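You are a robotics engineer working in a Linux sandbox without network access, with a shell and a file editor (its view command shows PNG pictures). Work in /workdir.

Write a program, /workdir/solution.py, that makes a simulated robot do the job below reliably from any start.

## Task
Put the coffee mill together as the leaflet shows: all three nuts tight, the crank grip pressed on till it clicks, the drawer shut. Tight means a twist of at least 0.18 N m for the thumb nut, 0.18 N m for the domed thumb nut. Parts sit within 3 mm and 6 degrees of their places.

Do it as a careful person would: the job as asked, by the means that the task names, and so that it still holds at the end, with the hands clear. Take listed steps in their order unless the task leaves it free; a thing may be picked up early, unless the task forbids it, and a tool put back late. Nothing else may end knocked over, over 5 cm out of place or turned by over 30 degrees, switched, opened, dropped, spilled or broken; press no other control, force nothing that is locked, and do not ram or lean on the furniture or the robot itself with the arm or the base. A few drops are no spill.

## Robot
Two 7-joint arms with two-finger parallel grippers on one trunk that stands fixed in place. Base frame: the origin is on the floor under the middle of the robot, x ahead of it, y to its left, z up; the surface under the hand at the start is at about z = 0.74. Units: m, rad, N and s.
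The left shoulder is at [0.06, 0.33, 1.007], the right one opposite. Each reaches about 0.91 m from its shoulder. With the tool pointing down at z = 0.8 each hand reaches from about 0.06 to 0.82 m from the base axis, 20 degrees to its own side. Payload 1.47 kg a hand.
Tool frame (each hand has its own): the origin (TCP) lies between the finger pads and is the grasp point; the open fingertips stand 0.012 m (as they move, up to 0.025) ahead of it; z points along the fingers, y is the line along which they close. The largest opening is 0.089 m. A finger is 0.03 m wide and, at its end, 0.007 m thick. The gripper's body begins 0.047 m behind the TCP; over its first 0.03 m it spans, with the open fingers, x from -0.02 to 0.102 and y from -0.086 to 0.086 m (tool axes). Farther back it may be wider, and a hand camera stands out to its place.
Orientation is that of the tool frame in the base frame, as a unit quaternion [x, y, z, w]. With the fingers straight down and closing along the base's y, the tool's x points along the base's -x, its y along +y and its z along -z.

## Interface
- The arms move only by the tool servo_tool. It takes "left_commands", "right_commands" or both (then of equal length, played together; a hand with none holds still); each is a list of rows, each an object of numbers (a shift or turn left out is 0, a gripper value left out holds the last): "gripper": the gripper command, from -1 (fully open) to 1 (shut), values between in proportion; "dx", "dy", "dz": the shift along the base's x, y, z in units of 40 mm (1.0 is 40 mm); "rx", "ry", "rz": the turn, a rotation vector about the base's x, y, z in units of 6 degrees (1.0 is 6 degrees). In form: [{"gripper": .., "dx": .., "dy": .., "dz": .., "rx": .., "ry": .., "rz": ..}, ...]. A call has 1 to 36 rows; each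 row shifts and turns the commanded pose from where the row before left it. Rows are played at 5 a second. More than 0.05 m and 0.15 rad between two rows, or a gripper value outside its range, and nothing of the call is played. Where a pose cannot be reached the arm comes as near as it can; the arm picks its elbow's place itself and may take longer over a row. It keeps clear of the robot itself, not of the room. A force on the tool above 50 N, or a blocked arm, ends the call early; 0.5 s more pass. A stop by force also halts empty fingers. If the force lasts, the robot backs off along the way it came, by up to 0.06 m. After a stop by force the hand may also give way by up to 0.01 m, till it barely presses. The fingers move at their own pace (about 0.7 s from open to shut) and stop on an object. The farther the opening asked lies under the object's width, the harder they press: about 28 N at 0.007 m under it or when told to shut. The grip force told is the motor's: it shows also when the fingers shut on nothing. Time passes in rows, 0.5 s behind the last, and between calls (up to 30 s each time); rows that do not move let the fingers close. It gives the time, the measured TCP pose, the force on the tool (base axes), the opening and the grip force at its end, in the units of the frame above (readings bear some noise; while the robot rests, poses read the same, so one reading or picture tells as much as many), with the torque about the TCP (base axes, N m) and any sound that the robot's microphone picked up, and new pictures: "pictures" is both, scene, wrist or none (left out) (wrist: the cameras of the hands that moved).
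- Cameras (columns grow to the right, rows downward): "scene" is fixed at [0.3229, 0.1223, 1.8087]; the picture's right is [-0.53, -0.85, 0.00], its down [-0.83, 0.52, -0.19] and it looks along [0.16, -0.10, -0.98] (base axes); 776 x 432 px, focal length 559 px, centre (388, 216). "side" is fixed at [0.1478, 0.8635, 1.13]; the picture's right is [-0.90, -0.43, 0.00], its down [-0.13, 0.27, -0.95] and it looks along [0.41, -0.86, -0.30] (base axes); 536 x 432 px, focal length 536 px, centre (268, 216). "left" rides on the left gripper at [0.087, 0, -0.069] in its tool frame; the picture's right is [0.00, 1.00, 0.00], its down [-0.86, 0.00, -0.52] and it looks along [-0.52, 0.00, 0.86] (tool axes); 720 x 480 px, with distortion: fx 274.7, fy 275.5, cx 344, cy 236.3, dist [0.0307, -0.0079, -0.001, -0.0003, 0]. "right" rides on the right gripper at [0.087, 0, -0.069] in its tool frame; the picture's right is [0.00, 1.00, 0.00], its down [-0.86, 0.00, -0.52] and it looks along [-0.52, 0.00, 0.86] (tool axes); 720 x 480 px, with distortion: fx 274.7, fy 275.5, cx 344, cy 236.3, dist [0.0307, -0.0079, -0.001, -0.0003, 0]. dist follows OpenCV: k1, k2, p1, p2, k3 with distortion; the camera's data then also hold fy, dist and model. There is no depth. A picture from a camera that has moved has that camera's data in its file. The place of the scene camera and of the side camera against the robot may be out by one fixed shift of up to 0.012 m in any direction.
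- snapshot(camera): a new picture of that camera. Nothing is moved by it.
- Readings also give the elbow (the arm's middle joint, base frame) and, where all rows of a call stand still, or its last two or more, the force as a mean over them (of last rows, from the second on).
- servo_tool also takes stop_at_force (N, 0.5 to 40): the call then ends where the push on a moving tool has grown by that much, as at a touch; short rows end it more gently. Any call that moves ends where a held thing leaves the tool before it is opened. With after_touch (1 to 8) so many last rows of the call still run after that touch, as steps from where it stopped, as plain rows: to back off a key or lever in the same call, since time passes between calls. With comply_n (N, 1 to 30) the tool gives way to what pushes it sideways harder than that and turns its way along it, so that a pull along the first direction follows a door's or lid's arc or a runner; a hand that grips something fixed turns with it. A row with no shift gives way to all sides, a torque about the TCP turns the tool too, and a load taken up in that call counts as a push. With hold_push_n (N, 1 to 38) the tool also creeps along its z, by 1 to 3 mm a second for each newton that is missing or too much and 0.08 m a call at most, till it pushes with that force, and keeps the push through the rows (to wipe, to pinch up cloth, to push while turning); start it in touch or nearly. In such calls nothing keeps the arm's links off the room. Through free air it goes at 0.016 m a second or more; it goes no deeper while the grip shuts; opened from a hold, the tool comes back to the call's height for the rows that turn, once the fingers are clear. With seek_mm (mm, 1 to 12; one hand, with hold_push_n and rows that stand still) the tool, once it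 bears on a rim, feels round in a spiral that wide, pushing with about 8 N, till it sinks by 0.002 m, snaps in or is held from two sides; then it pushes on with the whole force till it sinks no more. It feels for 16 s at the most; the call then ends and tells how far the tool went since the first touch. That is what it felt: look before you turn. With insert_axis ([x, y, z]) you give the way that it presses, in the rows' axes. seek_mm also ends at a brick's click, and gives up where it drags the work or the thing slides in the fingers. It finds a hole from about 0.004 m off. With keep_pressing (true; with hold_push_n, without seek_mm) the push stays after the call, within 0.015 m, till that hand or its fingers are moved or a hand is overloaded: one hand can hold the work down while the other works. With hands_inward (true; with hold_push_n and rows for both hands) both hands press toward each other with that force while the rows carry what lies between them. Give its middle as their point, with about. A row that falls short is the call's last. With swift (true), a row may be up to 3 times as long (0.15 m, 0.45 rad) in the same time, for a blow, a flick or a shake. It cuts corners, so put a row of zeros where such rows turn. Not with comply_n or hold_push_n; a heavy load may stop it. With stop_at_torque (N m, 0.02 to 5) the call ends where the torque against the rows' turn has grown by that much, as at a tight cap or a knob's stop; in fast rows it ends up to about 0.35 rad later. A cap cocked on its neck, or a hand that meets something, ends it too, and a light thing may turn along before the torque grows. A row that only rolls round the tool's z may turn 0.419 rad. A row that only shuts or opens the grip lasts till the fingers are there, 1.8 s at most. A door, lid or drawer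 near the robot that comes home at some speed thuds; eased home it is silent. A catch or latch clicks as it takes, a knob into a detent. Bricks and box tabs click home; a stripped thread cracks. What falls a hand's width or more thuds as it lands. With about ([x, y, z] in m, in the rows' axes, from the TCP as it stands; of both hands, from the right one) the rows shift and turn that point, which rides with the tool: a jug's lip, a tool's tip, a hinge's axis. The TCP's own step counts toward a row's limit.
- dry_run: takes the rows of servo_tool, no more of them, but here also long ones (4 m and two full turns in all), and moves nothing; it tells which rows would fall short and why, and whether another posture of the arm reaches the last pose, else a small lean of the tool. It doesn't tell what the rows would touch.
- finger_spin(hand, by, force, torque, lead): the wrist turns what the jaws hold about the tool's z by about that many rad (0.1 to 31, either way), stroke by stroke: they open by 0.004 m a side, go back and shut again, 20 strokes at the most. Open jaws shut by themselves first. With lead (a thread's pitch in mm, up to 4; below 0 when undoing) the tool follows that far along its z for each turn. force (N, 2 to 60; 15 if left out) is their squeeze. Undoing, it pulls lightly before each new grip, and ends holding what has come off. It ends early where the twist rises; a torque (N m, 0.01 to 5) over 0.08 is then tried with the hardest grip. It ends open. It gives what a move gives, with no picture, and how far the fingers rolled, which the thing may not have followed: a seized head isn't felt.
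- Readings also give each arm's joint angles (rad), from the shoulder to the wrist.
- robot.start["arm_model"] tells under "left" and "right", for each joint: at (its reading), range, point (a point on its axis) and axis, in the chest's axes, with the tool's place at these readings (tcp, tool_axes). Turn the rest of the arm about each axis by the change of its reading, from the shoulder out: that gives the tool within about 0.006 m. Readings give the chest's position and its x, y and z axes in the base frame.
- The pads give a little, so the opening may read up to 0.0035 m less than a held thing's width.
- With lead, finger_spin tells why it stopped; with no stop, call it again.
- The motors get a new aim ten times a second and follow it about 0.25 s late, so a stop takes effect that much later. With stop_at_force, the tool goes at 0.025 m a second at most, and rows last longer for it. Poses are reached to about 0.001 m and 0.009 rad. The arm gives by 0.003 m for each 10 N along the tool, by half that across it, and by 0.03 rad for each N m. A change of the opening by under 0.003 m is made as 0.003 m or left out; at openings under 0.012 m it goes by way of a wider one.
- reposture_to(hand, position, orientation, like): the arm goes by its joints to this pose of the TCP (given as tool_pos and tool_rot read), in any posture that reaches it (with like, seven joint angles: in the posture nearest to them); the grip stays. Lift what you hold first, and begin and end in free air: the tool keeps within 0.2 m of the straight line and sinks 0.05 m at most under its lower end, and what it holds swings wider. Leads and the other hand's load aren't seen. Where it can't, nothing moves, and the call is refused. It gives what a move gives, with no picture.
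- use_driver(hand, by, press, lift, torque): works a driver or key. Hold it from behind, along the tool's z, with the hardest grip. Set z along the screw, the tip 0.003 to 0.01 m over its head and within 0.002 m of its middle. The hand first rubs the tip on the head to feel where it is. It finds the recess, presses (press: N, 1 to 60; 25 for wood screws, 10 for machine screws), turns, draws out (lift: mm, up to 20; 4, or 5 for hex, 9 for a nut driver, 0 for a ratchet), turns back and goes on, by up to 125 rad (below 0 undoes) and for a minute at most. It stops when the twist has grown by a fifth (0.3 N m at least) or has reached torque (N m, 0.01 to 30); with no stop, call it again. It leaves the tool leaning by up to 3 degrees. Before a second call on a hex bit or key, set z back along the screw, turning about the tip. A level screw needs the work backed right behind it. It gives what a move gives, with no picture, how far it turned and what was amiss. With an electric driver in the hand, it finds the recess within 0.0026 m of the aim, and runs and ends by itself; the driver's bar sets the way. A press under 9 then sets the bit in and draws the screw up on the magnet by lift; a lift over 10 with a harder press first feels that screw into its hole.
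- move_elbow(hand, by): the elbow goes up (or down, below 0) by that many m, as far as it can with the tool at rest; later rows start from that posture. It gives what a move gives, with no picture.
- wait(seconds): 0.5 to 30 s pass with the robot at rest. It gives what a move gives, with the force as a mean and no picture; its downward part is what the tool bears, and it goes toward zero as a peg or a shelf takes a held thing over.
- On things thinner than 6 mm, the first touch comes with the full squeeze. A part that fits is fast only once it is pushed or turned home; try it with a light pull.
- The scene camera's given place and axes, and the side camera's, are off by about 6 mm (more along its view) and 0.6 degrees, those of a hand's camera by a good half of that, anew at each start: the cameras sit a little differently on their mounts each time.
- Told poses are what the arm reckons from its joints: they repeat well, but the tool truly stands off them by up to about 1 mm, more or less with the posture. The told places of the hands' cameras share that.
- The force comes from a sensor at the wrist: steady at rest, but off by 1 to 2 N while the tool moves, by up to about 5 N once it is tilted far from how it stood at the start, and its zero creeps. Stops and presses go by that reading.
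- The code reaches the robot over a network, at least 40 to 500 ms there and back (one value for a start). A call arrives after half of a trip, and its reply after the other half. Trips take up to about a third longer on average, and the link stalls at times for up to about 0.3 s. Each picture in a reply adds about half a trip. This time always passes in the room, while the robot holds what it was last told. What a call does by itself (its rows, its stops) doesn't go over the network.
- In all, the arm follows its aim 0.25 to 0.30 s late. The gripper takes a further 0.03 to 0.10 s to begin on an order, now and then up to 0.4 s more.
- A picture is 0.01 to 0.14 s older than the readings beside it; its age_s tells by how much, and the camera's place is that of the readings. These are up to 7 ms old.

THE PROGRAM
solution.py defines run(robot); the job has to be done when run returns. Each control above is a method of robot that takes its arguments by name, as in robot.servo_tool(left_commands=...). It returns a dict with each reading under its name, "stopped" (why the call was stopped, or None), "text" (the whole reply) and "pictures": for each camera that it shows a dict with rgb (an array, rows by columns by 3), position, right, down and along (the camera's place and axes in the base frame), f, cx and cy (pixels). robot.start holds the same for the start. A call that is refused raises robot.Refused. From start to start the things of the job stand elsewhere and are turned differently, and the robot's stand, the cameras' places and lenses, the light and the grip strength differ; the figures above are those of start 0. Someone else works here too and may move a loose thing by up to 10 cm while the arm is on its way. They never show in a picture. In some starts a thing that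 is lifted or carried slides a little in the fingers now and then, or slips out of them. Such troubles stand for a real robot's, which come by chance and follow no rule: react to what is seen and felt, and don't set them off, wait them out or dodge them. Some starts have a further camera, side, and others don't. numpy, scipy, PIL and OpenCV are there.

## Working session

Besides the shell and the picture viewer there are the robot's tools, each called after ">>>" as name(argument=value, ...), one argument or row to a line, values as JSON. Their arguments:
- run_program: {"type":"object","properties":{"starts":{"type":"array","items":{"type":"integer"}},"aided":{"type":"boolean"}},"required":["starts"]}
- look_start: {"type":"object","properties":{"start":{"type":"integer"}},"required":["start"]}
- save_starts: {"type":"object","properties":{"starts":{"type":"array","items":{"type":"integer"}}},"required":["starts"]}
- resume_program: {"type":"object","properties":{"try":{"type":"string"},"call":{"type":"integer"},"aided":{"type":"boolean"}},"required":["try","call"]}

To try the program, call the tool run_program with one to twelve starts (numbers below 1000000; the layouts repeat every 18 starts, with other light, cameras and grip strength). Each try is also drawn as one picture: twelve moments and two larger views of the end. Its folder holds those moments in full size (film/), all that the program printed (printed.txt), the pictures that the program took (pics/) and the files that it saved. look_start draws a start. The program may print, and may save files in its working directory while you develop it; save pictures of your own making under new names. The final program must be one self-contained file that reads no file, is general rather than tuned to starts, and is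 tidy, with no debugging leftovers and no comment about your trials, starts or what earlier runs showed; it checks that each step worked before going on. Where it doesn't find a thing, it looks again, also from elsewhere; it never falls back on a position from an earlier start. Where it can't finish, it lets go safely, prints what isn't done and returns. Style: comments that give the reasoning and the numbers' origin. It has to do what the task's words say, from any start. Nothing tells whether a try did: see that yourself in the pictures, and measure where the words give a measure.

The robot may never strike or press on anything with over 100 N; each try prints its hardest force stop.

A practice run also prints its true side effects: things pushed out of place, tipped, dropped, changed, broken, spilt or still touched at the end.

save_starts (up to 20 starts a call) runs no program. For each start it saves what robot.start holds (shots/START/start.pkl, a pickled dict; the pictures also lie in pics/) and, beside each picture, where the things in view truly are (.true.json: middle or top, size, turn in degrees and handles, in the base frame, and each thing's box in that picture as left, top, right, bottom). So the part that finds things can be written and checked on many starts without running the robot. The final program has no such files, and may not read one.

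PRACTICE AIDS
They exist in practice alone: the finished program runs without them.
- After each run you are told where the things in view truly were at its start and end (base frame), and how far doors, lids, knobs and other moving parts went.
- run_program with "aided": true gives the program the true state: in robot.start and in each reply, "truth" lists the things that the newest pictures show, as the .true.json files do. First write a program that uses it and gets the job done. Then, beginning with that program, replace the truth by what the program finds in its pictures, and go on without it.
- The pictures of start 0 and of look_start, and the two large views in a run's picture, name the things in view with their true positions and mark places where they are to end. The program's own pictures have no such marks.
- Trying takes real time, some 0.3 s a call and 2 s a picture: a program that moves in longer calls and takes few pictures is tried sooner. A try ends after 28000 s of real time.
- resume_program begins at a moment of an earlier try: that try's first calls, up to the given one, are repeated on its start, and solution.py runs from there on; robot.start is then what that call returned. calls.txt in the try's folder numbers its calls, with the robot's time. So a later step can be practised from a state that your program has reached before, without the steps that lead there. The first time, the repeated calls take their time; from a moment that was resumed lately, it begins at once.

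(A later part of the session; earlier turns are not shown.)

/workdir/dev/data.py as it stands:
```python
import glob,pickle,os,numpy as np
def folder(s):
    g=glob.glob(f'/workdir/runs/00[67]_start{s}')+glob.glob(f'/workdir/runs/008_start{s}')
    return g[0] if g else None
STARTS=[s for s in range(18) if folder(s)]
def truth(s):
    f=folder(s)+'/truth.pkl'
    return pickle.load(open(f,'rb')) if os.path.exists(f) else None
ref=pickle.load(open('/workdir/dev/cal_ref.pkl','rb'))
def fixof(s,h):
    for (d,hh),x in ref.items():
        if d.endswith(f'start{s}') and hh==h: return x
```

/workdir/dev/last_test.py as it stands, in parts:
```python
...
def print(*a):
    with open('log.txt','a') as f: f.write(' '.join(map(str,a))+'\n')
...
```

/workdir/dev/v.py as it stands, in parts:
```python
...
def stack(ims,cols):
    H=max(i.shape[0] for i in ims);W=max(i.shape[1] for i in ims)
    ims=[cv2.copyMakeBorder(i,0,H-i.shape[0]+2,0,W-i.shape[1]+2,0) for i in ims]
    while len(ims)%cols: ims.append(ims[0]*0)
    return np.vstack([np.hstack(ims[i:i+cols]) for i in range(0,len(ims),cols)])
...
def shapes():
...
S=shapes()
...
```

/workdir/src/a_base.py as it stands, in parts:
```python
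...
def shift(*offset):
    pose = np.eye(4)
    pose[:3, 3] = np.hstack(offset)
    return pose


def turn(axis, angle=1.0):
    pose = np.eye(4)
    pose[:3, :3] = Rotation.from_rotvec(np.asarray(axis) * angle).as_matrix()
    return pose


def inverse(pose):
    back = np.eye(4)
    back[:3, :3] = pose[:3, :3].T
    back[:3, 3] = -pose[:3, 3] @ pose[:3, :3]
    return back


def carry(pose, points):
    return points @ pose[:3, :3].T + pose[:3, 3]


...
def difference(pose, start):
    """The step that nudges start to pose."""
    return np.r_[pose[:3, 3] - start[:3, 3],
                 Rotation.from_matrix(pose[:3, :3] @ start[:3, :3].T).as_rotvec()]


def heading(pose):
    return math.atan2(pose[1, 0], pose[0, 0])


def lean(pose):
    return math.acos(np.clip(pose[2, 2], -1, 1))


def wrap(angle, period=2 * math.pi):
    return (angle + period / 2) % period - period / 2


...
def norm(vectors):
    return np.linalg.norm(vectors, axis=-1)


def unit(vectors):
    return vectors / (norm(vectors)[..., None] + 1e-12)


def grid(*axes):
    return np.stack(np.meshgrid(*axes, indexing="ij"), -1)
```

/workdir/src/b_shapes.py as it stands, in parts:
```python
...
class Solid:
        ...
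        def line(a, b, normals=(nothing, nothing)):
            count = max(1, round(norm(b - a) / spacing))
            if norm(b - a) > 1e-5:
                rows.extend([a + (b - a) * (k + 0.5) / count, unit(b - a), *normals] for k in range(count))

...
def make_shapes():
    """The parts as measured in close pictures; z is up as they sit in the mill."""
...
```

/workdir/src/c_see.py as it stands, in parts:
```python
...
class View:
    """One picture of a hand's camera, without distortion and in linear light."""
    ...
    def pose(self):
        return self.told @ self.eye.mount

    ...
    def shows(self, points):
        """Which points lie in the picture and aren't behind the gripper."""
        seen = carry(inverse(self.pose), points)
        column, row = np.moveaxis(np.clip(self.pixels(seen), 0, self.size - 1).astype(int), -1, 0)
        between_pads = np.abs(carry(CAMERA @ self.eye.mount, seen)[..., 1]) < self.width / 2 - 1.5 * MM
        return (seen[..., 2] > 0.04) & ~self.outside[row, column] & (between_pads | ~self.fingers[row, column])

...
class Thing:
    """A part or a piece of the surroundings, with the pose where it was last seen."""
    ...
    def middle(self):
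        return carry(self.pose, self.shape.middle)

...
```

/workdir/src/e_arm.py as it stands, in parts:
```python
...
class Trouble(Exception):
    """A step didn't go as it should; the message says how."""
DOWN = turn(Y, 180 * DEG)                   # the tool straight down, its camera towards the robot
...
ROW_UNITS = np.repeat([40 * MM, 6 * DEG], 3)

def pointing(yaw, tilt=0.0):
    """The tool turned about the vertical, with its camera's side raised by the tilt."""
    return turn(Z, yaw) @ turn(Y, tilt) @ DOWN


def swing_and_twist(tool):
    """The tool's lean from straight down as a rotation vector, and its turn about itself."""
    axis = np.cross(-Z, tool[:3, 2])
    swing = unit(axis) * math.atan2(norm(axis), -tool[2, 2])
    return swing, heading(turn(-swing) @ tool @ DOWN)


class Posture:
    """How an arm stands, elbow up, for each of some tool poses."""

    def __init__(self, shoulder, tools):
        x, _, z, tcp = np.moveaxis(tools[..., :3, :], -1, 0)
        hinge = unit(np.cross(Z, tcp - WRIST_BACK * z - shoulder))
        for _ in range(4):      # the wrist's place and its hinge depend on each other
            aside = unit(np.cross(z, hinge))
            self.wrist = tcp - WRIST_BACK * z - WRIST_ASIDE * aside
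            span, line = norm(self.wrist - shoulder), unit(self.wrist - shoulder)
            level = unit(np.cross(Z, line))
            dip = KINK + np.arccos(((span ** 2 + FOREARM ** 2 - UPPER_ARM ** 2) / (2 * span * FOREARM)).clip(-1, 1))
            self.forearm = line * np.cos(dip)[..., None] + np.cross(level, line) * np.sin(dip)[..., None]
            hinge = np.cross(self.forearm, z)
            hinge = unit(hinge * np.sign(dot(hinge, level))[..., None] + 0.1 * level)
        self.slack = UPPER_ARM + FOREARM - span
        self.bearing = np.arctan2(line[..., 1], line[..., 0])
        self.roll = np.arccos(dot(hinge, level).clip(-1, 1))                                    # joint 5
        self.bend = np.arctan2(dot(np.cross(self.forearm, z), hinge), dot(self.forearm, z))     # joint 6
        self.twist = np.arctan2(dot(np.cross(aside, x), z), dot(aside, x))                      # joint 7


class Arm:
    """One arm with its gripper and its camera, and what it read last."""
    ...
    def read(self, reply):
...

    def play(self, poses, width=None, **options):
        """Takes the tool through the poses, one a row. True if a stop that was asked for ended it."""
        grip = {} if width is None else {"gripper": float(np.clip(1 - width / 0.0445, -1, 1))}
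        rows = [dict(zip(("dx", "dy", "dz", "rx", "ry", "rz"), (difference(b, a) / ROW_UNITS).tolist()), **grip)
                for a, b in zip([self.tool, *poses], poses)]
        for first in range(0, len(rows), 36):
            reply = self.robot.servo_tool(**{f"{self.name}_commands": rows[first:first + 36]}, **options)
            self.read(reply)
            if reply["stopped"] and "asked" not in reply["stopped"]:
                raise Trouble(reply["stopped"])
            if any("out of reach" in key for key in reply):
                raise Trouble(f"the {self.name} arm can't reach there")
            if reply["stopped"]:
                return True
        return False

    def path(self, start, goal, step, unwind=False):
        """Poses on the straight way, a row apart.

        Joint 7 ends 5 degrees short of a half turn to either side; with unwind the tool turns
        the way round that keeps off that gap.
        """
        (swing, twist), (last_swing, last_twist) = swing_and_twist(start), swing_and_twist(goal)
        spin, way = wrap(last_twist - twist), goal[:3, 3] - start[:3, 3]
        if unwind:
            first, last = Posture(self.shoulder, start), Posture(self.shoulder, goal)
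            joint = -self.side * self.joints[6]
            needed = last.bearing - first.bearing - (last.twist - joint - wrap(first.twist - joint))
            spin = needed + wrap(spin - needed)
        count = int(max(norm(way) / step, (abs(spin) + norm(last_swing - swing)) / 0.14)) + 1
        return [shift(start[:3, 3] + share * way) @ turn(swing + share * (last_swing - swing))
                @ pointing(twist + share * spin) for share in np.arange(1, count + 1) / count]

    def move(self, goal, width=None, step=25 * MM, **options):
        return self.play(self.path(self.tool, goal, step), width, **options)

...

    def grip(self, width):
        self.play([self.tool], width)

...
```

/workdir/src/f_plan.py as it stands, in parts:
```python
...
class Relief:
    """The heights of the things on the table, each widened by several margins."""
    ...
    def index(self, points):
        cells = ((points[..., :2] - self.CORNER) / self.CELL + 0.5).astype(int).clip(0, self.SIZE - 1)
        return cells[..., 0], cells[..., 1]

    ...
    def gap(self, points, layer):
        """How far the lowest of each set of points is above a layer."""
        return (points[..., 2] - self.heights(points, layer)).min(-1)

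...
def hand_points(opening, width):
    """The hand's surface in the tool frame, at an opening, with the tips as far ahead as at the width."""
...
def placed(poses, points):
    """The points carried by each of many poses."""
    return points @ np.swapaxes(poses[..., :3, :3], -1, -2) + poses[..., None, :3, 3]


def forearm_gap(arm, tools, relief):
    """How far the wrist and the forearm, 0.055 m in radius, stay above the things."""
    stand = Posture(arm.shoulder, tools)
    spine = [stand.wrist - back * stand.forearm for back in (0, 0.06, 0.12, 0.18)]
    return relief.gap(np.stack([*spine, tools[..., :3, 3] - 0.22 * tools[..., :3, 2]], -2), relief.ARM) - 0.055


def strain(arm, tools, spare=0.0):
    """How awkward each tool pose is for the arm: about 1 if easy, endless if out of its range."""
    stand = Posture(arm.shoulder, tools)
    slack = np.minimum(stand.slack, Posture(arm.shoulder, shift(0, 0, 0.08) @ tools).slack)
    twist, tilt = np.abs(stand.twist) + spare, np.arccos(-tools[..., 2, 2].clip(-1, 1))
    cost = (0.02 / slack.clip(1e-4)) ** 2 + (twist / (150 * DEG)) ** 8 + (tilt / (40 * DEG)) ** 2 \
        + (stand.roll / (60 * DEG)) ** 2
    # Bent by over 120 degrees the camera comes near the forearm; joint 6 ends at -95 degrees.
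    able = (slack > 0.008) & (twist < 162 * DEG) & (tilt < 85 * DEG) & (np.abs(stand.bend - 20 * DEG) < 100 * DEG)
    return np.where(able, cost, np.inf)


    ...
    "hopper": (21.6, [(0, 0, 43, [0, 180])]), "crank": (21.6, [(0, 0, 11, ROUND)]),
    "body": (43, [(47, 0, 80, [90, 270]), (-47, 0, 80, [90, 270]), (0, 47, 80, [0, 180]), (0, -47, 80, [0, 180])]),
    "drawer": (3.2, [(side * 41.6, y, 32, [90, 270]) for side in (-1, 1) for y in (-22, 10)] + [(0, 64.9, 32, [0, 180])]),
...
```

```bash
cd /workdir; python - <<'E'
p='/workdir/src/e_arm.py'; s=open(p).read()
old=s[s.index("def swing_and_twist"):s.index("class Posture")]
new='''def swing(tool):
    """The tool's lean from straight down, as a rotation vector."""
    axis = np.cross(-Z, tool[:3, 2])
    return unit(axis) * math.atan2(norm(axis), -tool[2, 2])


def yaw(tools):
    """The tool's turn about the vertical, leaving its swing aside."""
    return np.arctan2(-tools[..., 1, 0] - tools[..., 0, 1], tools[..., 1, 1] - tools[..., 0, 0])


'''
s=s.replace(old,new)
s=s.replace('''def pointing(yaw, tilt=0.0):
    """The tool turned about the vertical, with its camera's side raised by the tilt."""
    return turn(Z, yaw) @ turn(Y, tilt) @ DOWN''','''def pointing(around, tilt=0.0):
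    """The tool turned about the vertical, with its camera's side raised by the tilt."""
    return turn(Z, around) @ turn(Y, tilt) @ DOWN''')
s=s.replace('''        self.bearing = np.arctan2(line[..., 1], line[..., 0])
''','''        self.bearing = np.arctan2(*(tcp - shoulder)[..., 1::-1].T).T
        self.spin = wrap(yaw(tools) - self.bearing + 180 * DEG)     # 0 with the camera facing the shoulder
''')
old=s[s.index("        (swing, twist), (last_swing"):s.index("    def move(self, goal")]
new='''        way, sway, spin = goal[:3, 3] - start[:3, 3], swing(goal) - swing(start), wrap(yaw(goal) - yaw(start))
        if unwind:
            first, last = Posture(self.shoulder, start), Posture(self.shoulder, goal)
            spin = last.bearing - first.bearing + last.spin - first.spin
        count = int(max(norm(way) / step, (abs(spin) + norm(sway)) / 0.14)) + 1
        return [shift(start[:3, 3] + share * way) @ turn(swing(start) + share * sway) @ pointing(yaw(start) + share * spin)
                for share in np.arange(1, count + 1) / count]

'''
s=s.replace(old,new)
old=s[s.index("    def play(self"):s.index("        for first in range(0, len(rows), 36):")]
new='''    def rows(self, poses, **grip):
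        return [dict(zip(("dx", "dy", "dz", "rx", "ry", "rz"), (difference(b, a) / ROW_UNITS).tolist()), **grip)
                for a, b in zip([self.tool, *poses], poses)]

    def reaches(self, poses):
        """Whether the robot itself finds that the tool can go through the poses."""
        rows = self.rows(poses[::-(len(poses) // 36 + 1)][::-1])
        return not any("short" in key for key in self.robot.dry_run(**{f"{self.name}_commands": rows}))

    def play(self, poses, width=None, **options):
        """Takes the tool through the poses, one a row. True if a stop that was asked for ended it."""
        rows = self.rows(poses) if width is None else self.rows(poses, gripper=max(1 - float(width) / 0.0445, -1))
'''
s=s.replace(old,new)
s=s.replace('''    def grip(self, width):''','''    def unwind(self):
        """Brings elbow and wrist back to the posture that the plans reckon with."""
        if max(abs(self.joints[2]), abs(self.joints[4])) > 0.3:
            # Joints 2, 4 and 6 as they stand at home with the elbow straight up.
            like = [-0.37, -0.7, 0, 2.45, 0, 1.39, -1.6]
            self.read(self.robot.reposture_to(hand=self.name, position=self.home[:3, 3].tolist(), like=like,
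                                              orientation=Rotation.from_matrix(self.home[:3, :3]).as_quat().tolist()))

    def grip(self, width):''')
open(p,'w').write(s)
p='/workdir/src/f_plan.py'; s=open(p).read()
s=s.replace("twist, tilt = np.abs(stand.twist) + spare,","twist, tilt = np.maximum(np.abs(stand.twist), np.abs(stand.spin)) + spare,")
s=s.replace('''"body": (43, [(47, 0, 80, [90, 270]), (-47, 0, 80, [90, 270]), (0, 47, 80, [0, 180]), (0, -47, 80, [0, 180])]),''','''"body": (47, [place for off in (-44.7, 44.7) for place in ((off, 0, 82, [90, 270]), (0, off, 82, [0, 180]))]),''')
open(p,'w').write(s)
E
cat > src/g_bench.py <<'E'


# ---------------------------------------------------------------- looking and moving over the table

OPEN = 0.089
# The first look round, for the left hand: TCP, yaw and tilt. The right hand's is its mirror image
# about y = 0.11, the middle of the work. At this height the fingers pass over all but the leaflet,
# which stands behind x = 0.7.
SURVEY = [(0.38, 0.30, 1.00, 35, 5), (0.44, 0.36, 1.00, 90, 25), (0.58, 0.36, 0.99, 150, 10),
          (0.56, 0.24, 0.99, 215, 10), (0.54, 0.32, 1.00, 270, 25), (0.48, 0.28, 1.00, 322, -10)]


class Bench:
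    """The robot at the table: what it knows of the things there, and how it gets about among them."""

    def __init__(self, robot):
        self.left, self.right = self.arms = [Arm(robot, name) for name in HANDS]
        self.shapes = make_shapes()
        self.things = []

    def others(self, *these):
        return [thing for thing in self.things if thing not in these]

    def relief(self, *without):
        return Relief(self.others(*without, self.left.part, self.right.part))

    def route(self, arm, start, goal, relief):
        """Up, across and down to above the goal, as low as keeps 20 mm from all that is known."""
        across = np.array([start, *arm.path(start, goal, 25 * MM if arm.part else 40 * MM, unwind=True)])
        points = hand_points(OPEN, 0)
        if arm.part:
            points = np.vstack([hand_points(round(arm.width, 3), 0), carry(inverse(arm.grasp), arm.part.shape.skin)])
        gaps = np.minimum(relief.gap(placed(across, points), relief.WIDE), forearm_gap(arm, across, relief) + 15 * MM)
        lowest = across[:, 2, 3] + 20 * MM - gaps
        end = shift(0, 0, max(lowest[-1] - goal[2, 3], 0)) @ goal
        across[:, 2, 3] = np.linspace(max(start[2, 3], lowest.max()), max(goal[2, 3], lowest.max()), len(across))
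        return [arm.path(start, across[0], 25 * MM), list(across[1:]), arm.path(across[-1], end, 25 * MM)]

    def travel(self, arm, goal, width=None, alone=True):
        """Takes the tool to the goal, or as near above it as is safe without feeling the way."""
        if alone:
            self.park(self.right if arm is self.left else self.left)
        rise, across, sink = self.route(arm, arm.tool, goal, self.relief())
        # The arm cuts corners, so it comes to rest after the rise.
        if rise[-1][2, 3] > arm.tool[2, 3] + MM:
            arm.play(rise)
        arm.play(across + [across[-1]] + sink, width)

    def park(self, arm):
        if norm(arm.tool[:3, 3] - arm.home[:3, 3]) > 0.02:
            self.travel(arm, arm.home, None if arm.part else OPEN, alone=False)
            arm.unwind()

    def overview(self):
        """Pictures of the whole work from all round."""
        views = []
        for arm in self.arms:
            for x, y, z, around, tilt in SURVEY:
                place = np.array([x, 0.11 + arm.side * (y - 0.11), z])
                bearing = math.atan2(*(place - arm.shoulder)[1::-1])
                self.travel(arm, shift(place) @ pointing(bearing + arm.side * around * DEG, tilt * DEG), OPEN)
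                views.append(arm.look())
        return views

    def look_round(self, thing, count=3, distance=0.18):
        """Close pictures of a thing from different sides, by the hand that gets there best."""
        target, relief = thing.middle, self.relief()
        ways = np.array([(around, tilt, slant, far) for around in range(0, 360, 15) for far in (1, 1.2, 1.45, 1.8)
                         for tilt, slant in ((-15, 55), (0, 50), (0, 35), (20, 35), (20, 20))])
        cameras = np.array([carry(turn(Z, around * DEG) @ turn(Y, -slant * DEG), far * distance * Z) + target
                            for around, _, slant, far in ways])
        tools = np.array([shift(camera) @ pointing(around * DEG, tilt * DEG) @ shift(-CAMERA[:3, 3])
                          for camera, (around, tilt, _, _) in zip(cameras, ways)])
        rays = target + (cameras - target)[:, None] * np.linspace(0.08, 0.8, 30)[:, None]
        hidden = self.relief(thing, *thing.riders).gap(rays, 1) < 0
        blocked = relief.gap(placed(tools, hand_points(OPEN, 0)[::3]), relief.WIDE) < 20 * MM
        offers = []
        for arm in self.arms:
            costs = strain(arm, tools) + 4 * ways[:, 3] - ways[:, 2] / 40 + 8 * hidden
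            costs[blocked | (forearm_gap(arm, tools, relief) < 10 * MM)] = np.inf
            chosen, total = [], 0 if norm(arm.tool[:3, 3] - arm.home[:3, 3]) > 0.02 else 1
            for _ in range(count):
                chosen.append(costs.argmin())
                total += costs.min()
                costs = costs + 8 * np.exp(-(wrap(ways[:, 0] - ways[chosen[-1], 0], 360) / 60) ** 2)
            offers.append((total + (np.inf if arm.part else 0), arm, tools[chosen]))
        total, arm, tools = min(offers, key=lambda offer: offer[0])
        if total == np.inf:
            raise Trouble(f"no hand can get a look at the {thing.kind}")
        views, spin = [], Posture(arm.shoulder, arm.tool).spin
        for tool in tools[np.argsort(Posture(arm.shoulder, tools).spin * -np.sign(spin))]:
            self.travel(arm, tool, OPEN)
            views.append(arm.look())
        return views
E
cat > dev/hook.py <<'E'


# ---- dev hook
import pickle, time, os, traceback
np.set_printoptions(precision=4, suppress=True, linewidth=200)
_T0 = time.process_time()
_STATE = {'t': 0, 'n': 0, 'truth': {}, 'calls': 0, 'bench': None}
def log(*a):
    with open('log.txt', 'a') as f: f.write(f"[{_STATE['calls']} {_STATE['t']:.0f}s] " + ' '.join(map(str, a)) + '\n')
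_KIND = {'coffee mill body':'body','burr spindle':'spindle','ring burr':'ring','red hopper':'hopper','white bush':'bush','thrust washer':'washer','crank':'crank','grounds drawer':'drawer','thumb nut':'nut','domed thumb nut':'dome','crank grip':'grip','coffee mill leaflet':'leaflet'}
def _kind(t):
    if t['name'] == 'grey drying board': return 'big board' if max(t['size']) > 0.3 else 'small board'
    return _KIND.get(t['name'])
class _Spy:
    def __init__(s, r): s.r = r; s.start = r.start; s.Refused = r.Refused; _STATE['last'] = None
    def __getattr__(s, name):
        def call(**kw):
            _STATE['calls'] += 1
            o = getattr(s.r, name)(**kw)
            if 't' in o: _STATE['t'] = o['t']
            if name == 'snapshot':
                _STATE['last'] = o['pictures'][kw['camera']]; _STATE['truth'] = o.get('truth') or []
            odd = {k: v for k, v in o.items() if k not in ('text', 'pictures', 'truth', 't') and not k.startswith(('left_', 'right_', 'chest')) and 'joints allow' not in k and v and 'asked' not in str(v)}
            if odd: log('   !', name, str(odd)[:330])
            return o
        return call
_look = Arm.look
def _dump_look(arm):
    v = _look(arm); v.number = _STATE['n']; _STATE['n'] += 1; b = _STATE['bench']
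    pic = dict(_STATE['last']); pic['rgb'] = cv2.imencode('.png', pic['rgb'])[1]
    pickle.dump(dict(pic=pic, hand=arm.name, width=arm.width, mount=arm.eye.mount, wood=arm.eye.wood, tool=arm.tool, joints=arm.joints, truth=_STATE['truth'], call=_STATE['calls'],
                     label=_STATE.get('label'), held=arm.part and arm.part.kind, grasp=arm.grasp, things=[(t.kind, t.pose) for t in b.things]), open(f'v{v.number:03d}.pkl', 'wb'))
    return v
Arm.look = _dump_look
_init = Bench.__init__
def _init2(s, robot): _STATE['bench'] = s; _init(s, robot)
Bench.__init__ = _init2
def verr(thing):
    T = [t for t in _STATE['truth'] if _kind(t) == thing.kind]
    if not T: return f'{thing.middle} lean {lean(thing.pose)/DEG:.0f}'
    t = min(T, key=lambda t: norm(thing.middle - t['centre']))
    return f"err {np.round((thing.middle - t['centre']) * 1000, 1)} lean {lean(thing.pose)/DEG:.0f}/{t['tilt']}" + ('' if thing.shape.turned else f" yaw {wrap(heading(thing.pose)/DEG - t['yaw'], 360):.1f}")
E
cat > dev/collect.py <<'E'
def run(robot):
    b = Bench(_Spy(robot))
    for arm in b.arms: b.park(arm); log(arm.name, arm.joints)
    _STATE['label'] = 'survey'; T = {}
    look = Arm.look
    def look2(arm):
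        v = look(arm); log(arm.name, arm.joints.round(2))
        for t in _STATE['truth']:
            if _kind(t): T[_kind(t), round(t['centre'][1], 2)] = t
        return v
    Arm.look = look2
    b.overview(); Arm.look = look
    pickle.dump(list(T.values()), open('truth.pkl', 'wb'))
    for (k, _), t in T.items():
        sh = b.shapes[k]; R = turn(Z, t['yaw'] * DEG)
        if k == 'leaflet': p = shift(t['centre'][:2], TABLE) @ R @ shift(0, -0.0965, 0)
        elif 'board' in k: p = shift(t['centre'][:2], TABLE) @ R @ turn(Z, 90 * DEG * (t['size'][0] > t['size'][1]))
        else: p = shift(t['centre']) @ R @ shift(-sh.middle)
        b.things.append(Thing(k, sh, p)); b.things[-1].t = t
    for th in sorted(b.things, key=lambda t: t.middle[1]):
        if th.kind in ('body', 'dome', 'spindle', 'grip', 'crank', 'drawer') or th.t['tilt'] > 3 and th.kind != 'leaflet':
            _STATE['label'] = (th.kind, th.t['centre'])
            try: b.look_round(th, distance=0.15 + th.shape.radius)
            except Trouble as e: log('TROUBLE', th.kind, e)
    log('cpu', time.process_time() - _T0)
E
cat > dev/mk.sh <<'E'
cd /workdir
if [ "$1" = final ]; then cat src/*.py > solution.py; else cat src/*.py dev/hook.py dev/${1:-trace}.py > solution.py; fi
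python -c "import ast;ast.parse(open('/workdir/solution.py').read())"; wc -l solution.py
E
sh dev/mk.sh collect; cat dev/lg.sh; df -h /workdir | tail -1
```

```text
1132 solution.py
d=$(ls -d /workdir/runs/* | tail -1); cat $d/log.txt | grep -v '^left_\|^right_\|^chest' | sed 's/"[a-z]* joints allow[^]]*]//g;s/chest axes.*//; s/; the commanded pose.*//' | grep -v "${1:-xxxx}" | cut -c1-220; tail -1 $d/calls.txt; tail -5 $d/printed.txt
/dev/vda        252G  3.2G   79G   4% /
```

>>> run_program(
  starts=[4],
  aided=true,
)

```text
start 4: the program ran to its end; ended at 183 s after 82 calls; force stops 0; side effects: none; picture: runs/025_start4/film.png
truly, at the start (base frame, m): coffee mill body middle [0.741, 0.214, 0.791], turned -114.0 degrees; burr spindle middle [0.583, 0.04, 0.8], turned 6.0 degrees; ring burr middle [0.714, 0.015, 0.76], turned 13.0 degrees; red hopper middle [0.721, -0.183, 0.772], turned -90.0 degrees; white bush middle [0.616, 0.343, 0.754], turned -126.0 degrees; thrust washer middle [0.799, -0.041, 0.749], turned 141.0 degrees; crank middle [0.561, -0.114, 0.754], turned 161.0 degrees; grounds drawer middle [0.761, 0.514, 0.772], turned -158.0 degrees; thumb nut middle [0.627, 0.487, 0.756], turned 152.0 degrees; thumb nut middle [0.668, 0.34, 0.756], turned -159.0 degrees; domed thumb nut middle [0.61, -0.02, 0.759], turned 76.0 degrees; crank grip middle [0.685, -0.08, 0.765], turned 75.0 degrees; grey drying board middle [0.693, -0.093, 0.748], turned -90.0 degrees; grey drying board middle [0.7, 0.438, 0.744], turned -88.0 degrees
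truly, at the end (base frame, m): coffee mill body middle [0.741, 0.214, 0.791], turned -114.0 degrees; burr spindle middle [0.583, 0.04, 0.8], turned 6.0 degrees; ring burr middle [0.714, 0.015, 0.76], turned 13.0 degrees; red hopper middle [0.721, -0.183, 0.772], turned -90.0 degrees; white bush middle [0.616, 0.343, 0.754], turned -126.0 degrees; thrust washer middle [0.799, -0.041, 0.749], turned 141.0 degrees; crank middle [0.561, -0.114, 0.754], turned 161.0 degrees; grounds drawer middle [0.761, 0.514, 0.772], turned -158.0 degrees; thumb nut middle [0.627, 0.487, 0.756], turned 152.0 degrees; thumb nut middle [0.668, 0.34, 0.756], turned -159.0 degrees; domed thumb nut middle [0.61, -0.02, 0.759], turned 76.0 degrees; crank grip middle [0.685, -0.08, 0.765], turned 75.0 degrees; grey drying board middle [0.7, 0.438, 0.744], turned -88.0 degrees; coffee mill leaflet middle [0.972, 0.292, 0.873], turned -91.0 degrees
```

```bash
cd /workdir; cat > dev/lg.sh <<'E'
d=$(ls -d /workdir/runs/${1:-*}* | tail -1); grep -v "${2:-xxxx}" $d/log.txt | cut -c1-240; tail -1 $d/calls.txt | cut -c1-100; tail -5 $d/printed.txt | cut -c1-300
E
sh dev/lg.sh; cat >> dev/v.py <<'E'
def rundir(n):
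    return sorted(glob.glob(f'/workdir/runs/{n}*'))[-1]
def load(d,ns=None,E=None,cal=True):
    # views that the hook dumped; each has .d, the dump
    E=E or {h:Eye() for h in HANDS}; V=[]
    for f in (sorted(glob.glob(d+'/v[0-9]*.pkl')) if ns is None else [f'{d}/v{n:03d}.pkl' for n in ns]):
        D=pickle.load(open(f,'rb')); D['pic']['rgb']=cv2.imdecode(D['pic']['rgb'],1); e=E[D['hand']]
        if cal: e.mount,e.wood=D['mount'],D['wood']
        v=View(D['pic'],e,D['width']); v.d=D; V.append(v)
    return V
def labels(d):
    return [pickle.load(open(f,'rb'))['label'] for f in sorted(glob.glob(d+'/v[0-9]*.pkl'))]
def raw(v): return v.d['pic']['rgb'][:,:,::-1]
E
cat > /tmp/s1.py <<'E'
exec(open('/workdir/dev/v.py').read())
V=load(rundir(sys.argv[1]),range(12))
cv2.imwrite('view/a.png',stack([cv2.resize(raw(v),None,fx=0.55,fy=0.55,interpolation=cv2.INTER_AREA) for v in V],4))
E
python /tmp/s1.py 025
```

```text
[2 12s] left [-0.302 -0.616 -0.054  2.379 -0.033  1.377 -1.562]
[3 16s] right [-0.431 -0.616  0.04   2.381  0.024  1.377 -1.621]
[5 19s] left [ 0.17 -0.47 -0.1   2.38  0.01  1.31 -2.54]
[7 23s] left [-0.05 -0.26 -0.25  2.24  0.38  1.28 -1.92]
[9 27s] left [-0.03  0.04 -0.06  1.96  0.11  0.99 -0.6 ]
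[11 30s] left [ 0.14  0.02  0.08  1.99 -0.13  1.    0.71]
[13 34s] left [ 0.16  0.06  0.05  1.9  -0.45  1.3   1.92]
[15 38s] left [ 0.1  -0.27 -0.03  2.26  0.12  1.02  2.38]
[19 52s] right [ 0.25 -0.19  0.36  2.12  0.12  1.27 -2.63]
[21 56s] right [ 0.06 -0.11  0.17  2.1   0.46  1.3  -1.97]
[23 60s] right [ 0.13  0.15  0.2   1.83  0.07  1.   -0.58]
[25 63s] right [ 0.43  0.29  0.18  1.66 -0.18  1.08  0.74]
[27 67s] right [ 0.6   0.24  0.03  1.69 -0.46  1.32  1.89]
[29 71s] right [ 0.52 -0.02  0.    2.01  0.14  1.02  2.37]
[82 182s] cpu 10.00691656
82 182.3 s snapshot
```

View /workdir/view/a.png

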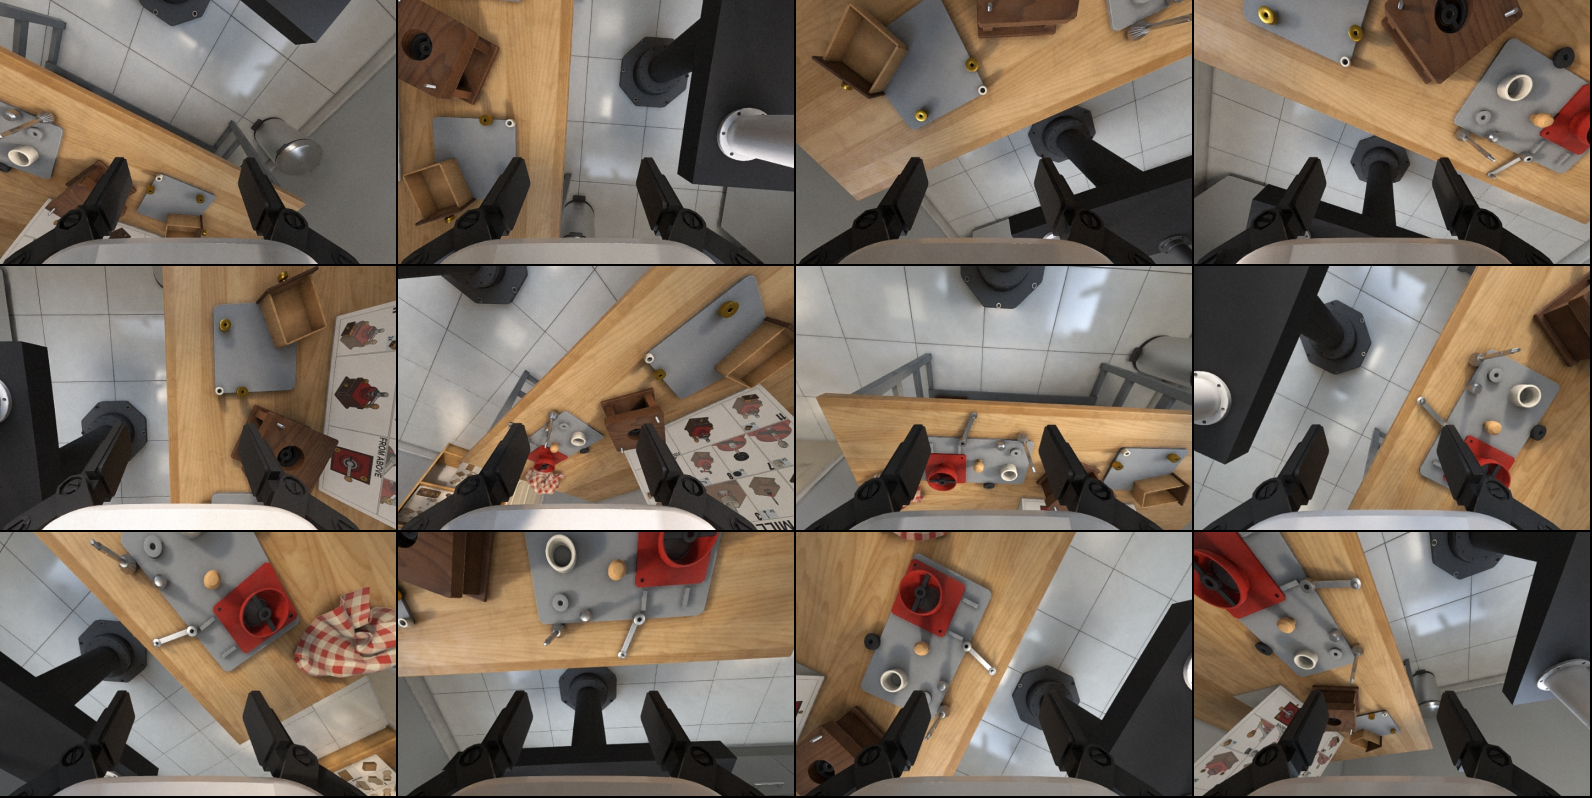

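```bash
cd /workdir; python - <<'E'
p='/workdir/src/g_bench.py'; s=open(p).read()
old=s[s.index("# The first look round"):s.index("class Bench")]
new='''# The first look round, for the left hand: the place aimed at, the tool's turn from facing away from the
# shoulder, and its tilt. The right hand's is its mirror image about y = 0.12, the middle of the work.
SURVEY = [(0.62, 0.42, 28, -5), (0.56, 0.42, 95, 10), (0.64, 0.36, 170, 28), (0.50, 0.30, 200, 15),
          (0.60, 0.26, 275, 5), (0.70, 0.24, 332, -20)]


def aimed(target, around, tilt, distance):
    """The tool pose that shows the target 6 degrees above the picture's middle, clear of the fingers."""
    tool = pointing(around, tilt)
    return shift(target) @ tool @ shift(-carry(CAMERA @ turn(X, 6 * DEG), distance * Z))


'''
s=s.replace(old,new)
old=s[s.index("            for x, y, z, around, tilt in SURVEY:"):s.index("                views.append(arm.look())\n        return views\n\n    def look_round")]
new='''            for x, y, around, tilt in SURVEY:
                target = np.array([x, 0.12 + arm.side * (y - 0.12), TABLE])
                around = math.atan2(*(target - arm.shoulder)[1::-1]) + arm.side * around * DEG
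                # From 0.33 m up the hand passes over all but the leaflet, which is further back.
                self.travel(arm, aimed(target, around, tilt * DEG, 0.33 / math.cos((25 - tilt) * DEG)), OPEN)
'''
s=s.replace(old,new)
old=s[s.index("        ways = np.array([(around, tilt, slant, far)"):s.index("        rays = target")]
new='''        ways = grid(np.arange(0, 360, 15), (-28, -14, 0, 14), (1, 1.2, 1.45, 1.8)).reshape(-1, 3)
        tools = np.array([aimed(target, around * DEG, tilt * DEG, far * distance) for around, tilt, far in ways])
        cameras = (tools @ CAMERA)[:, :3, 3]
'''
s=s.replace(old,new)
s=s.replace("costs = strain(arm, tools) + 4 * ways[:, 3] - ways[:, 2] / 40 + 8 * hidden","# A slanting view tells more of how a thing lies.\n            costs = strain(arm, tools) + 4 * ways[:, 2] + ways[:, 1] / 20 + 8 * hidden")
open(p,'w').write(s)
p='/workdir/src/e_arm.py'; s=open(p).read()
s=s.replace("like = [-0.37, -0.7, 0, 2.45, 0, 1.39, -1.6]","like = [-0.37, -0.62, 0, 2.38, 0, 1.38, -1.6]")
open(p,'w').write(s)
E
cat > /tmp/s2.py <<'E'
exec(open('/workdir/dev/v.py').read())
P=pickle.load(open('dev/poses.pkl','rb')); st=pickle.load(open('shots/0/start.pkl','rb'))
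class R: start=st
V=[]; np.set_printoptions(precision=2,suppress=True)
for h in HANDS:
    arm=Arm(R,h)
    for x,y,around,tilt in SURVEY:
        target = np.array([x, 0.12 + arm.side * (y - 0.12), TABLE]); a = math.atan2(*(target - arm.shoulder)[1::-1]) + arm.side * around * DEG
        T=aimed(target,a,tilt*DEG,0.33/math.cos((25-tilt)*DEG)); pic=dict(st['pictures'][h]); C=T@CAMERA
        pic.update(position=C[:3,3],right=C[:3,0],down=C[:3,1],along=C[:3,2]); V.append(View(pic,Eye(),0.089))
        gap=min(Relief([Thing(k,S[k],p) for k,p in P[s] if k=='leaflet']).gap(carry(T,hand_points(0.089,0)),6) for s in (3,8,10,12,13))
        print(h,T[:3,3],C[:3,3],strain(arm,T).round(1),Posture(arm.shoulder,T).slack.round(3),round(gap,3))
for s in P:
    print(s,' '.join(f"{k[:3]}{sum(bool(v.shows(carry(p,S[k].middle))) and norm(v.pose[:3,3]-p[:3,3])<0.48 for v in V)}" for k,p in P[s] if 'board' not in k))
E
python /tmp/s2.py
```

```text
left [0.54 0.36 1.01] [0.47 0.3  1.07] 0.9 0.191 0.243
left [0.56 0.4  0.99] [0.58 0.33 1.07] 0.1 0.164 0.221
left [0.58 0.37 0.97] [0.62 0.36 1.07] 0.5 0.278 0.2
left [0.49 0.3  0.98] [0.56 0.32 1.07] 0.2 0.29 0.214
left [0.6  0.3  0.99] [0.61 0.38 1.07] 0.1 0.127 0.213
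left [0.52 0.37 1.03] [0.43 0.43 1.07] 0.9 0.241 0.266
right [ 0.52 -0.16  1.01] [ 0.43 -0.14  1.07] 0.9 0.18 0.243
right [ 0.56 -0.16  0.99] [ 0.54 -0.09  1.07] 0.1 0.151 0.221
right [ 0.59 -0.15  0.97] [ 0.63 -0.13  1.07] 0.5 0.245 0.2
right [ 0.49 -0.06  0.98] [ 0.56 -0.05  1.07] 0.2 0.225 0.214
right [ 0.62 -0.06  0.99] [ 0.65 -0.13  1.07] 1.0 0.056 0.166
right [ 0.57 -0.19  1.03] [ 0.51 -0.27  1.07] 0.9 0.184 0.266
0 bod7 spi5 rin6 hop4 bus6 was5 cra5 dra6 nut6 nut7 dom6 gri6 lea2
1 bod7 spi8 rin8 hop6 bus6 was6 cra6 dra4 nut4 nut6 dom7 gri5 lea1
2 bod7 spi7 rin5 hop5 bus5 was5 cra6 dra6 nut5 nut6 dom5 gri6 lea0
3 bod7 spi5 rin6 hop4 bus5 was6 cra5 dra6 nut6 nut7 dom6 gri5 lea1
4 bod3 spi8 rin6 hop4 bus6 was3 cra6 dra3 nut5 nut6 dom7 gri6 lea0
5 bod5 spi6 rin8 hop6 bus6 was7 cra6 dra3 nut4 nut5 dom6 gri5 lea1
6 bod3 spi9 rin4 hop6 bus6 was6 cra6 dra3 nut6 nut5 dom6 gri5 lea0
7 bod7 spi6 rin6 hop3 bus6 was6 cra6 dra6 nut7 nut6 dom5 gri6 lea0
8 bod8 spi3 rin6 hop4 bus5 was6 cra4 dra6 nut7 nut5 dom4 gri2 lea2
9 bod8 spi1 rin8 hop6 bus6 was6 cra6 dra5 nut6 nut6 dom4 gri6 lea1
10 bod8 spi5 rin6 hop4 bus7 was6 cra3 dra6 nut5 nut5 dom6 gri4 lea2
11 bod8 spi6 rin7 hop6 bus4 was5 cra6 dra4 nut5 nut6 dom5 gri6 lea0
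12 bod7 spi6 rin7 hop4 bus6 was6 cra6 dra6 nut6 nut5 dom5 gri6 lea0
13 bod9 spi4 rin6 hop5 bus6 was6 cra3 dra6 nut5 nut4 dom4 gri5 lea1
16 bod6 spi6 rin6 hop3 bus6 was6 cra5 dra5 nut8 nut6 dom6 gri3 lea0
17 bod5 spi7 rin8 hop6 bus5 was6 cra5 dra3 nut5 nut5 dom5 gri6 lea2
```

```bash
cd /workdir; python - <<'E'
p='/workdir/src/g_bench.py'; s=open(p).read()
old=s[s.index("SURVEY = ["):s.index("def aimed")]
new='''SURVEY = [(0.66, 0.44, 28, -5), (0.52, 0.40, 95, 10), (0.68, 0.34, 170, 28), (0.44, 0.26, 200, 18),
          (0.56, 0.22, 275, 5), (0.70, 0.24, 332, -22)]


'''
s=s.replace(old,new); open(p,'w').write(s)
E
python /tmp/s2.py | cut -c1-80; sh dev/mk.sh collect; (for i in $(seq 60); do free -m | awk 'NR==2{print $3}'; sleep 10; done > /tmp/mem.txt 2>&1 &)
```

```text
left [0.58 0.38 1.01] [0.51 0.32 1.07] 0.9 0.155 0.243
left [0.52 0.38 0.99] [0.54 0.31 1.07] 0.1 0.201 0.221
left [0.62 0.35 0.97] [0.66 0.34 1.07] 0.5 0.242 0.2
left [0.42 0.26 0.98] [0.48 0.27 1.07] 0.2 0.358 0.21
left [0.57 0.26 0.99] [0.58 0.34 1.07] 0.1 0.156 0.228
left [0.5  0.39 1.04] [0.41 0.45 1.07] 0.9 0.256 0.27
right [ 0.56 -0.17  1.01] [ 0.48 -0.15  1.07] 0.9 0.151 0.243
right [ 0.52 -0.14  0.99] [ 0.5  -0.07  1.07] 0.1 0.179 0.221
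right [ 0.63 -0.13  0.97] [ 0.67 -0.11  1.07] 0.5 0.203 0.14
right [ 0.42 -0.03  0.98] [ 0.48 -0.01  1.07] 0.2 0.272 0.21
right [ 0.58 -0.02  0.99] [ 0.62 -0.08  1.07] 0.5 0.067 0.228
right [ 0.56 -0.2   1.04] [ 0.5  -0.29  1.07] 0.9 0.201 0.27
0 bod6 spi5 rin7 hop4 bus5 was4 cra5 dra6 nut5 nut7 dom5 gri6 lea1
1 bod5 spi7 rin9 hop5 bus5 was6 cra6 dra4 nut3 nut5 dom5 gri5 lea1
2 bod6 spi7 rin5 hop4 bus5 was4 cra6 dra6 nut5 nut6 dom4 gri5 lea0
3 bod6 spi5 rin7 hop4 bus4 was6 cra3 dra4 nut6 nut6 dom6 gri5 lea1
4 bod4 spi9 rin5 hop4 bus6 was4 cra6 dra4 nut4 nut5 dom7 gri5 lea0
5 bod5 spi6 rin7 hop6 bus6 was8 cra6 dra3 nut3 nut5 dom5 gri5 lea0
6 bod5 spi6 rin5 hop5 bus5 was6 cra6 dra4 nut6 nut4 dom6 gri5 lea0
7 bod5 spi5 rin5 hop4 bus6 was6 cra5 dra4 nut8 nut6 dom5 gri6 lea0
8 bod6 spi5 rin7 hop4 bus6 was6 cra4 dra5 nut6 nut4 dom4 gri2 lea2
9 bod6 spi4 rin8 hop6 bus7 was6 cra6 dra4 nut5 nut6 dom5 gri6 lea1
10 bod7 spi5 rin6 hop4 bus6 was5 cra3 dra6 nut6 nut6 dom6 gri3 lea4
11 bod7 spi6 rin9 hop5 bus5 was5 cra6 dra4 nut6 nut6 dom5 gri6 lea1
12 bod6 spi6 rin7 hop4 bus6 was6 cra6 dra4 nut6 nut5 dom3 gri5 lea0
13 bod6 spi6 rin8 hop4 bus6 was6 cra2 dra5 nut4 nut4 dom4 gri6 lea3
16 bod5 spi6 rin5 hop3 bus6 was5 cra4 dra5 nut7 nut6 dom6 gri4 lea0
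17 bod5 spi7 rin7 hop6 bus4 was7 cra5 dra3 nut5 nut5 dom5 gri6 lea1
1136 solution.py
```

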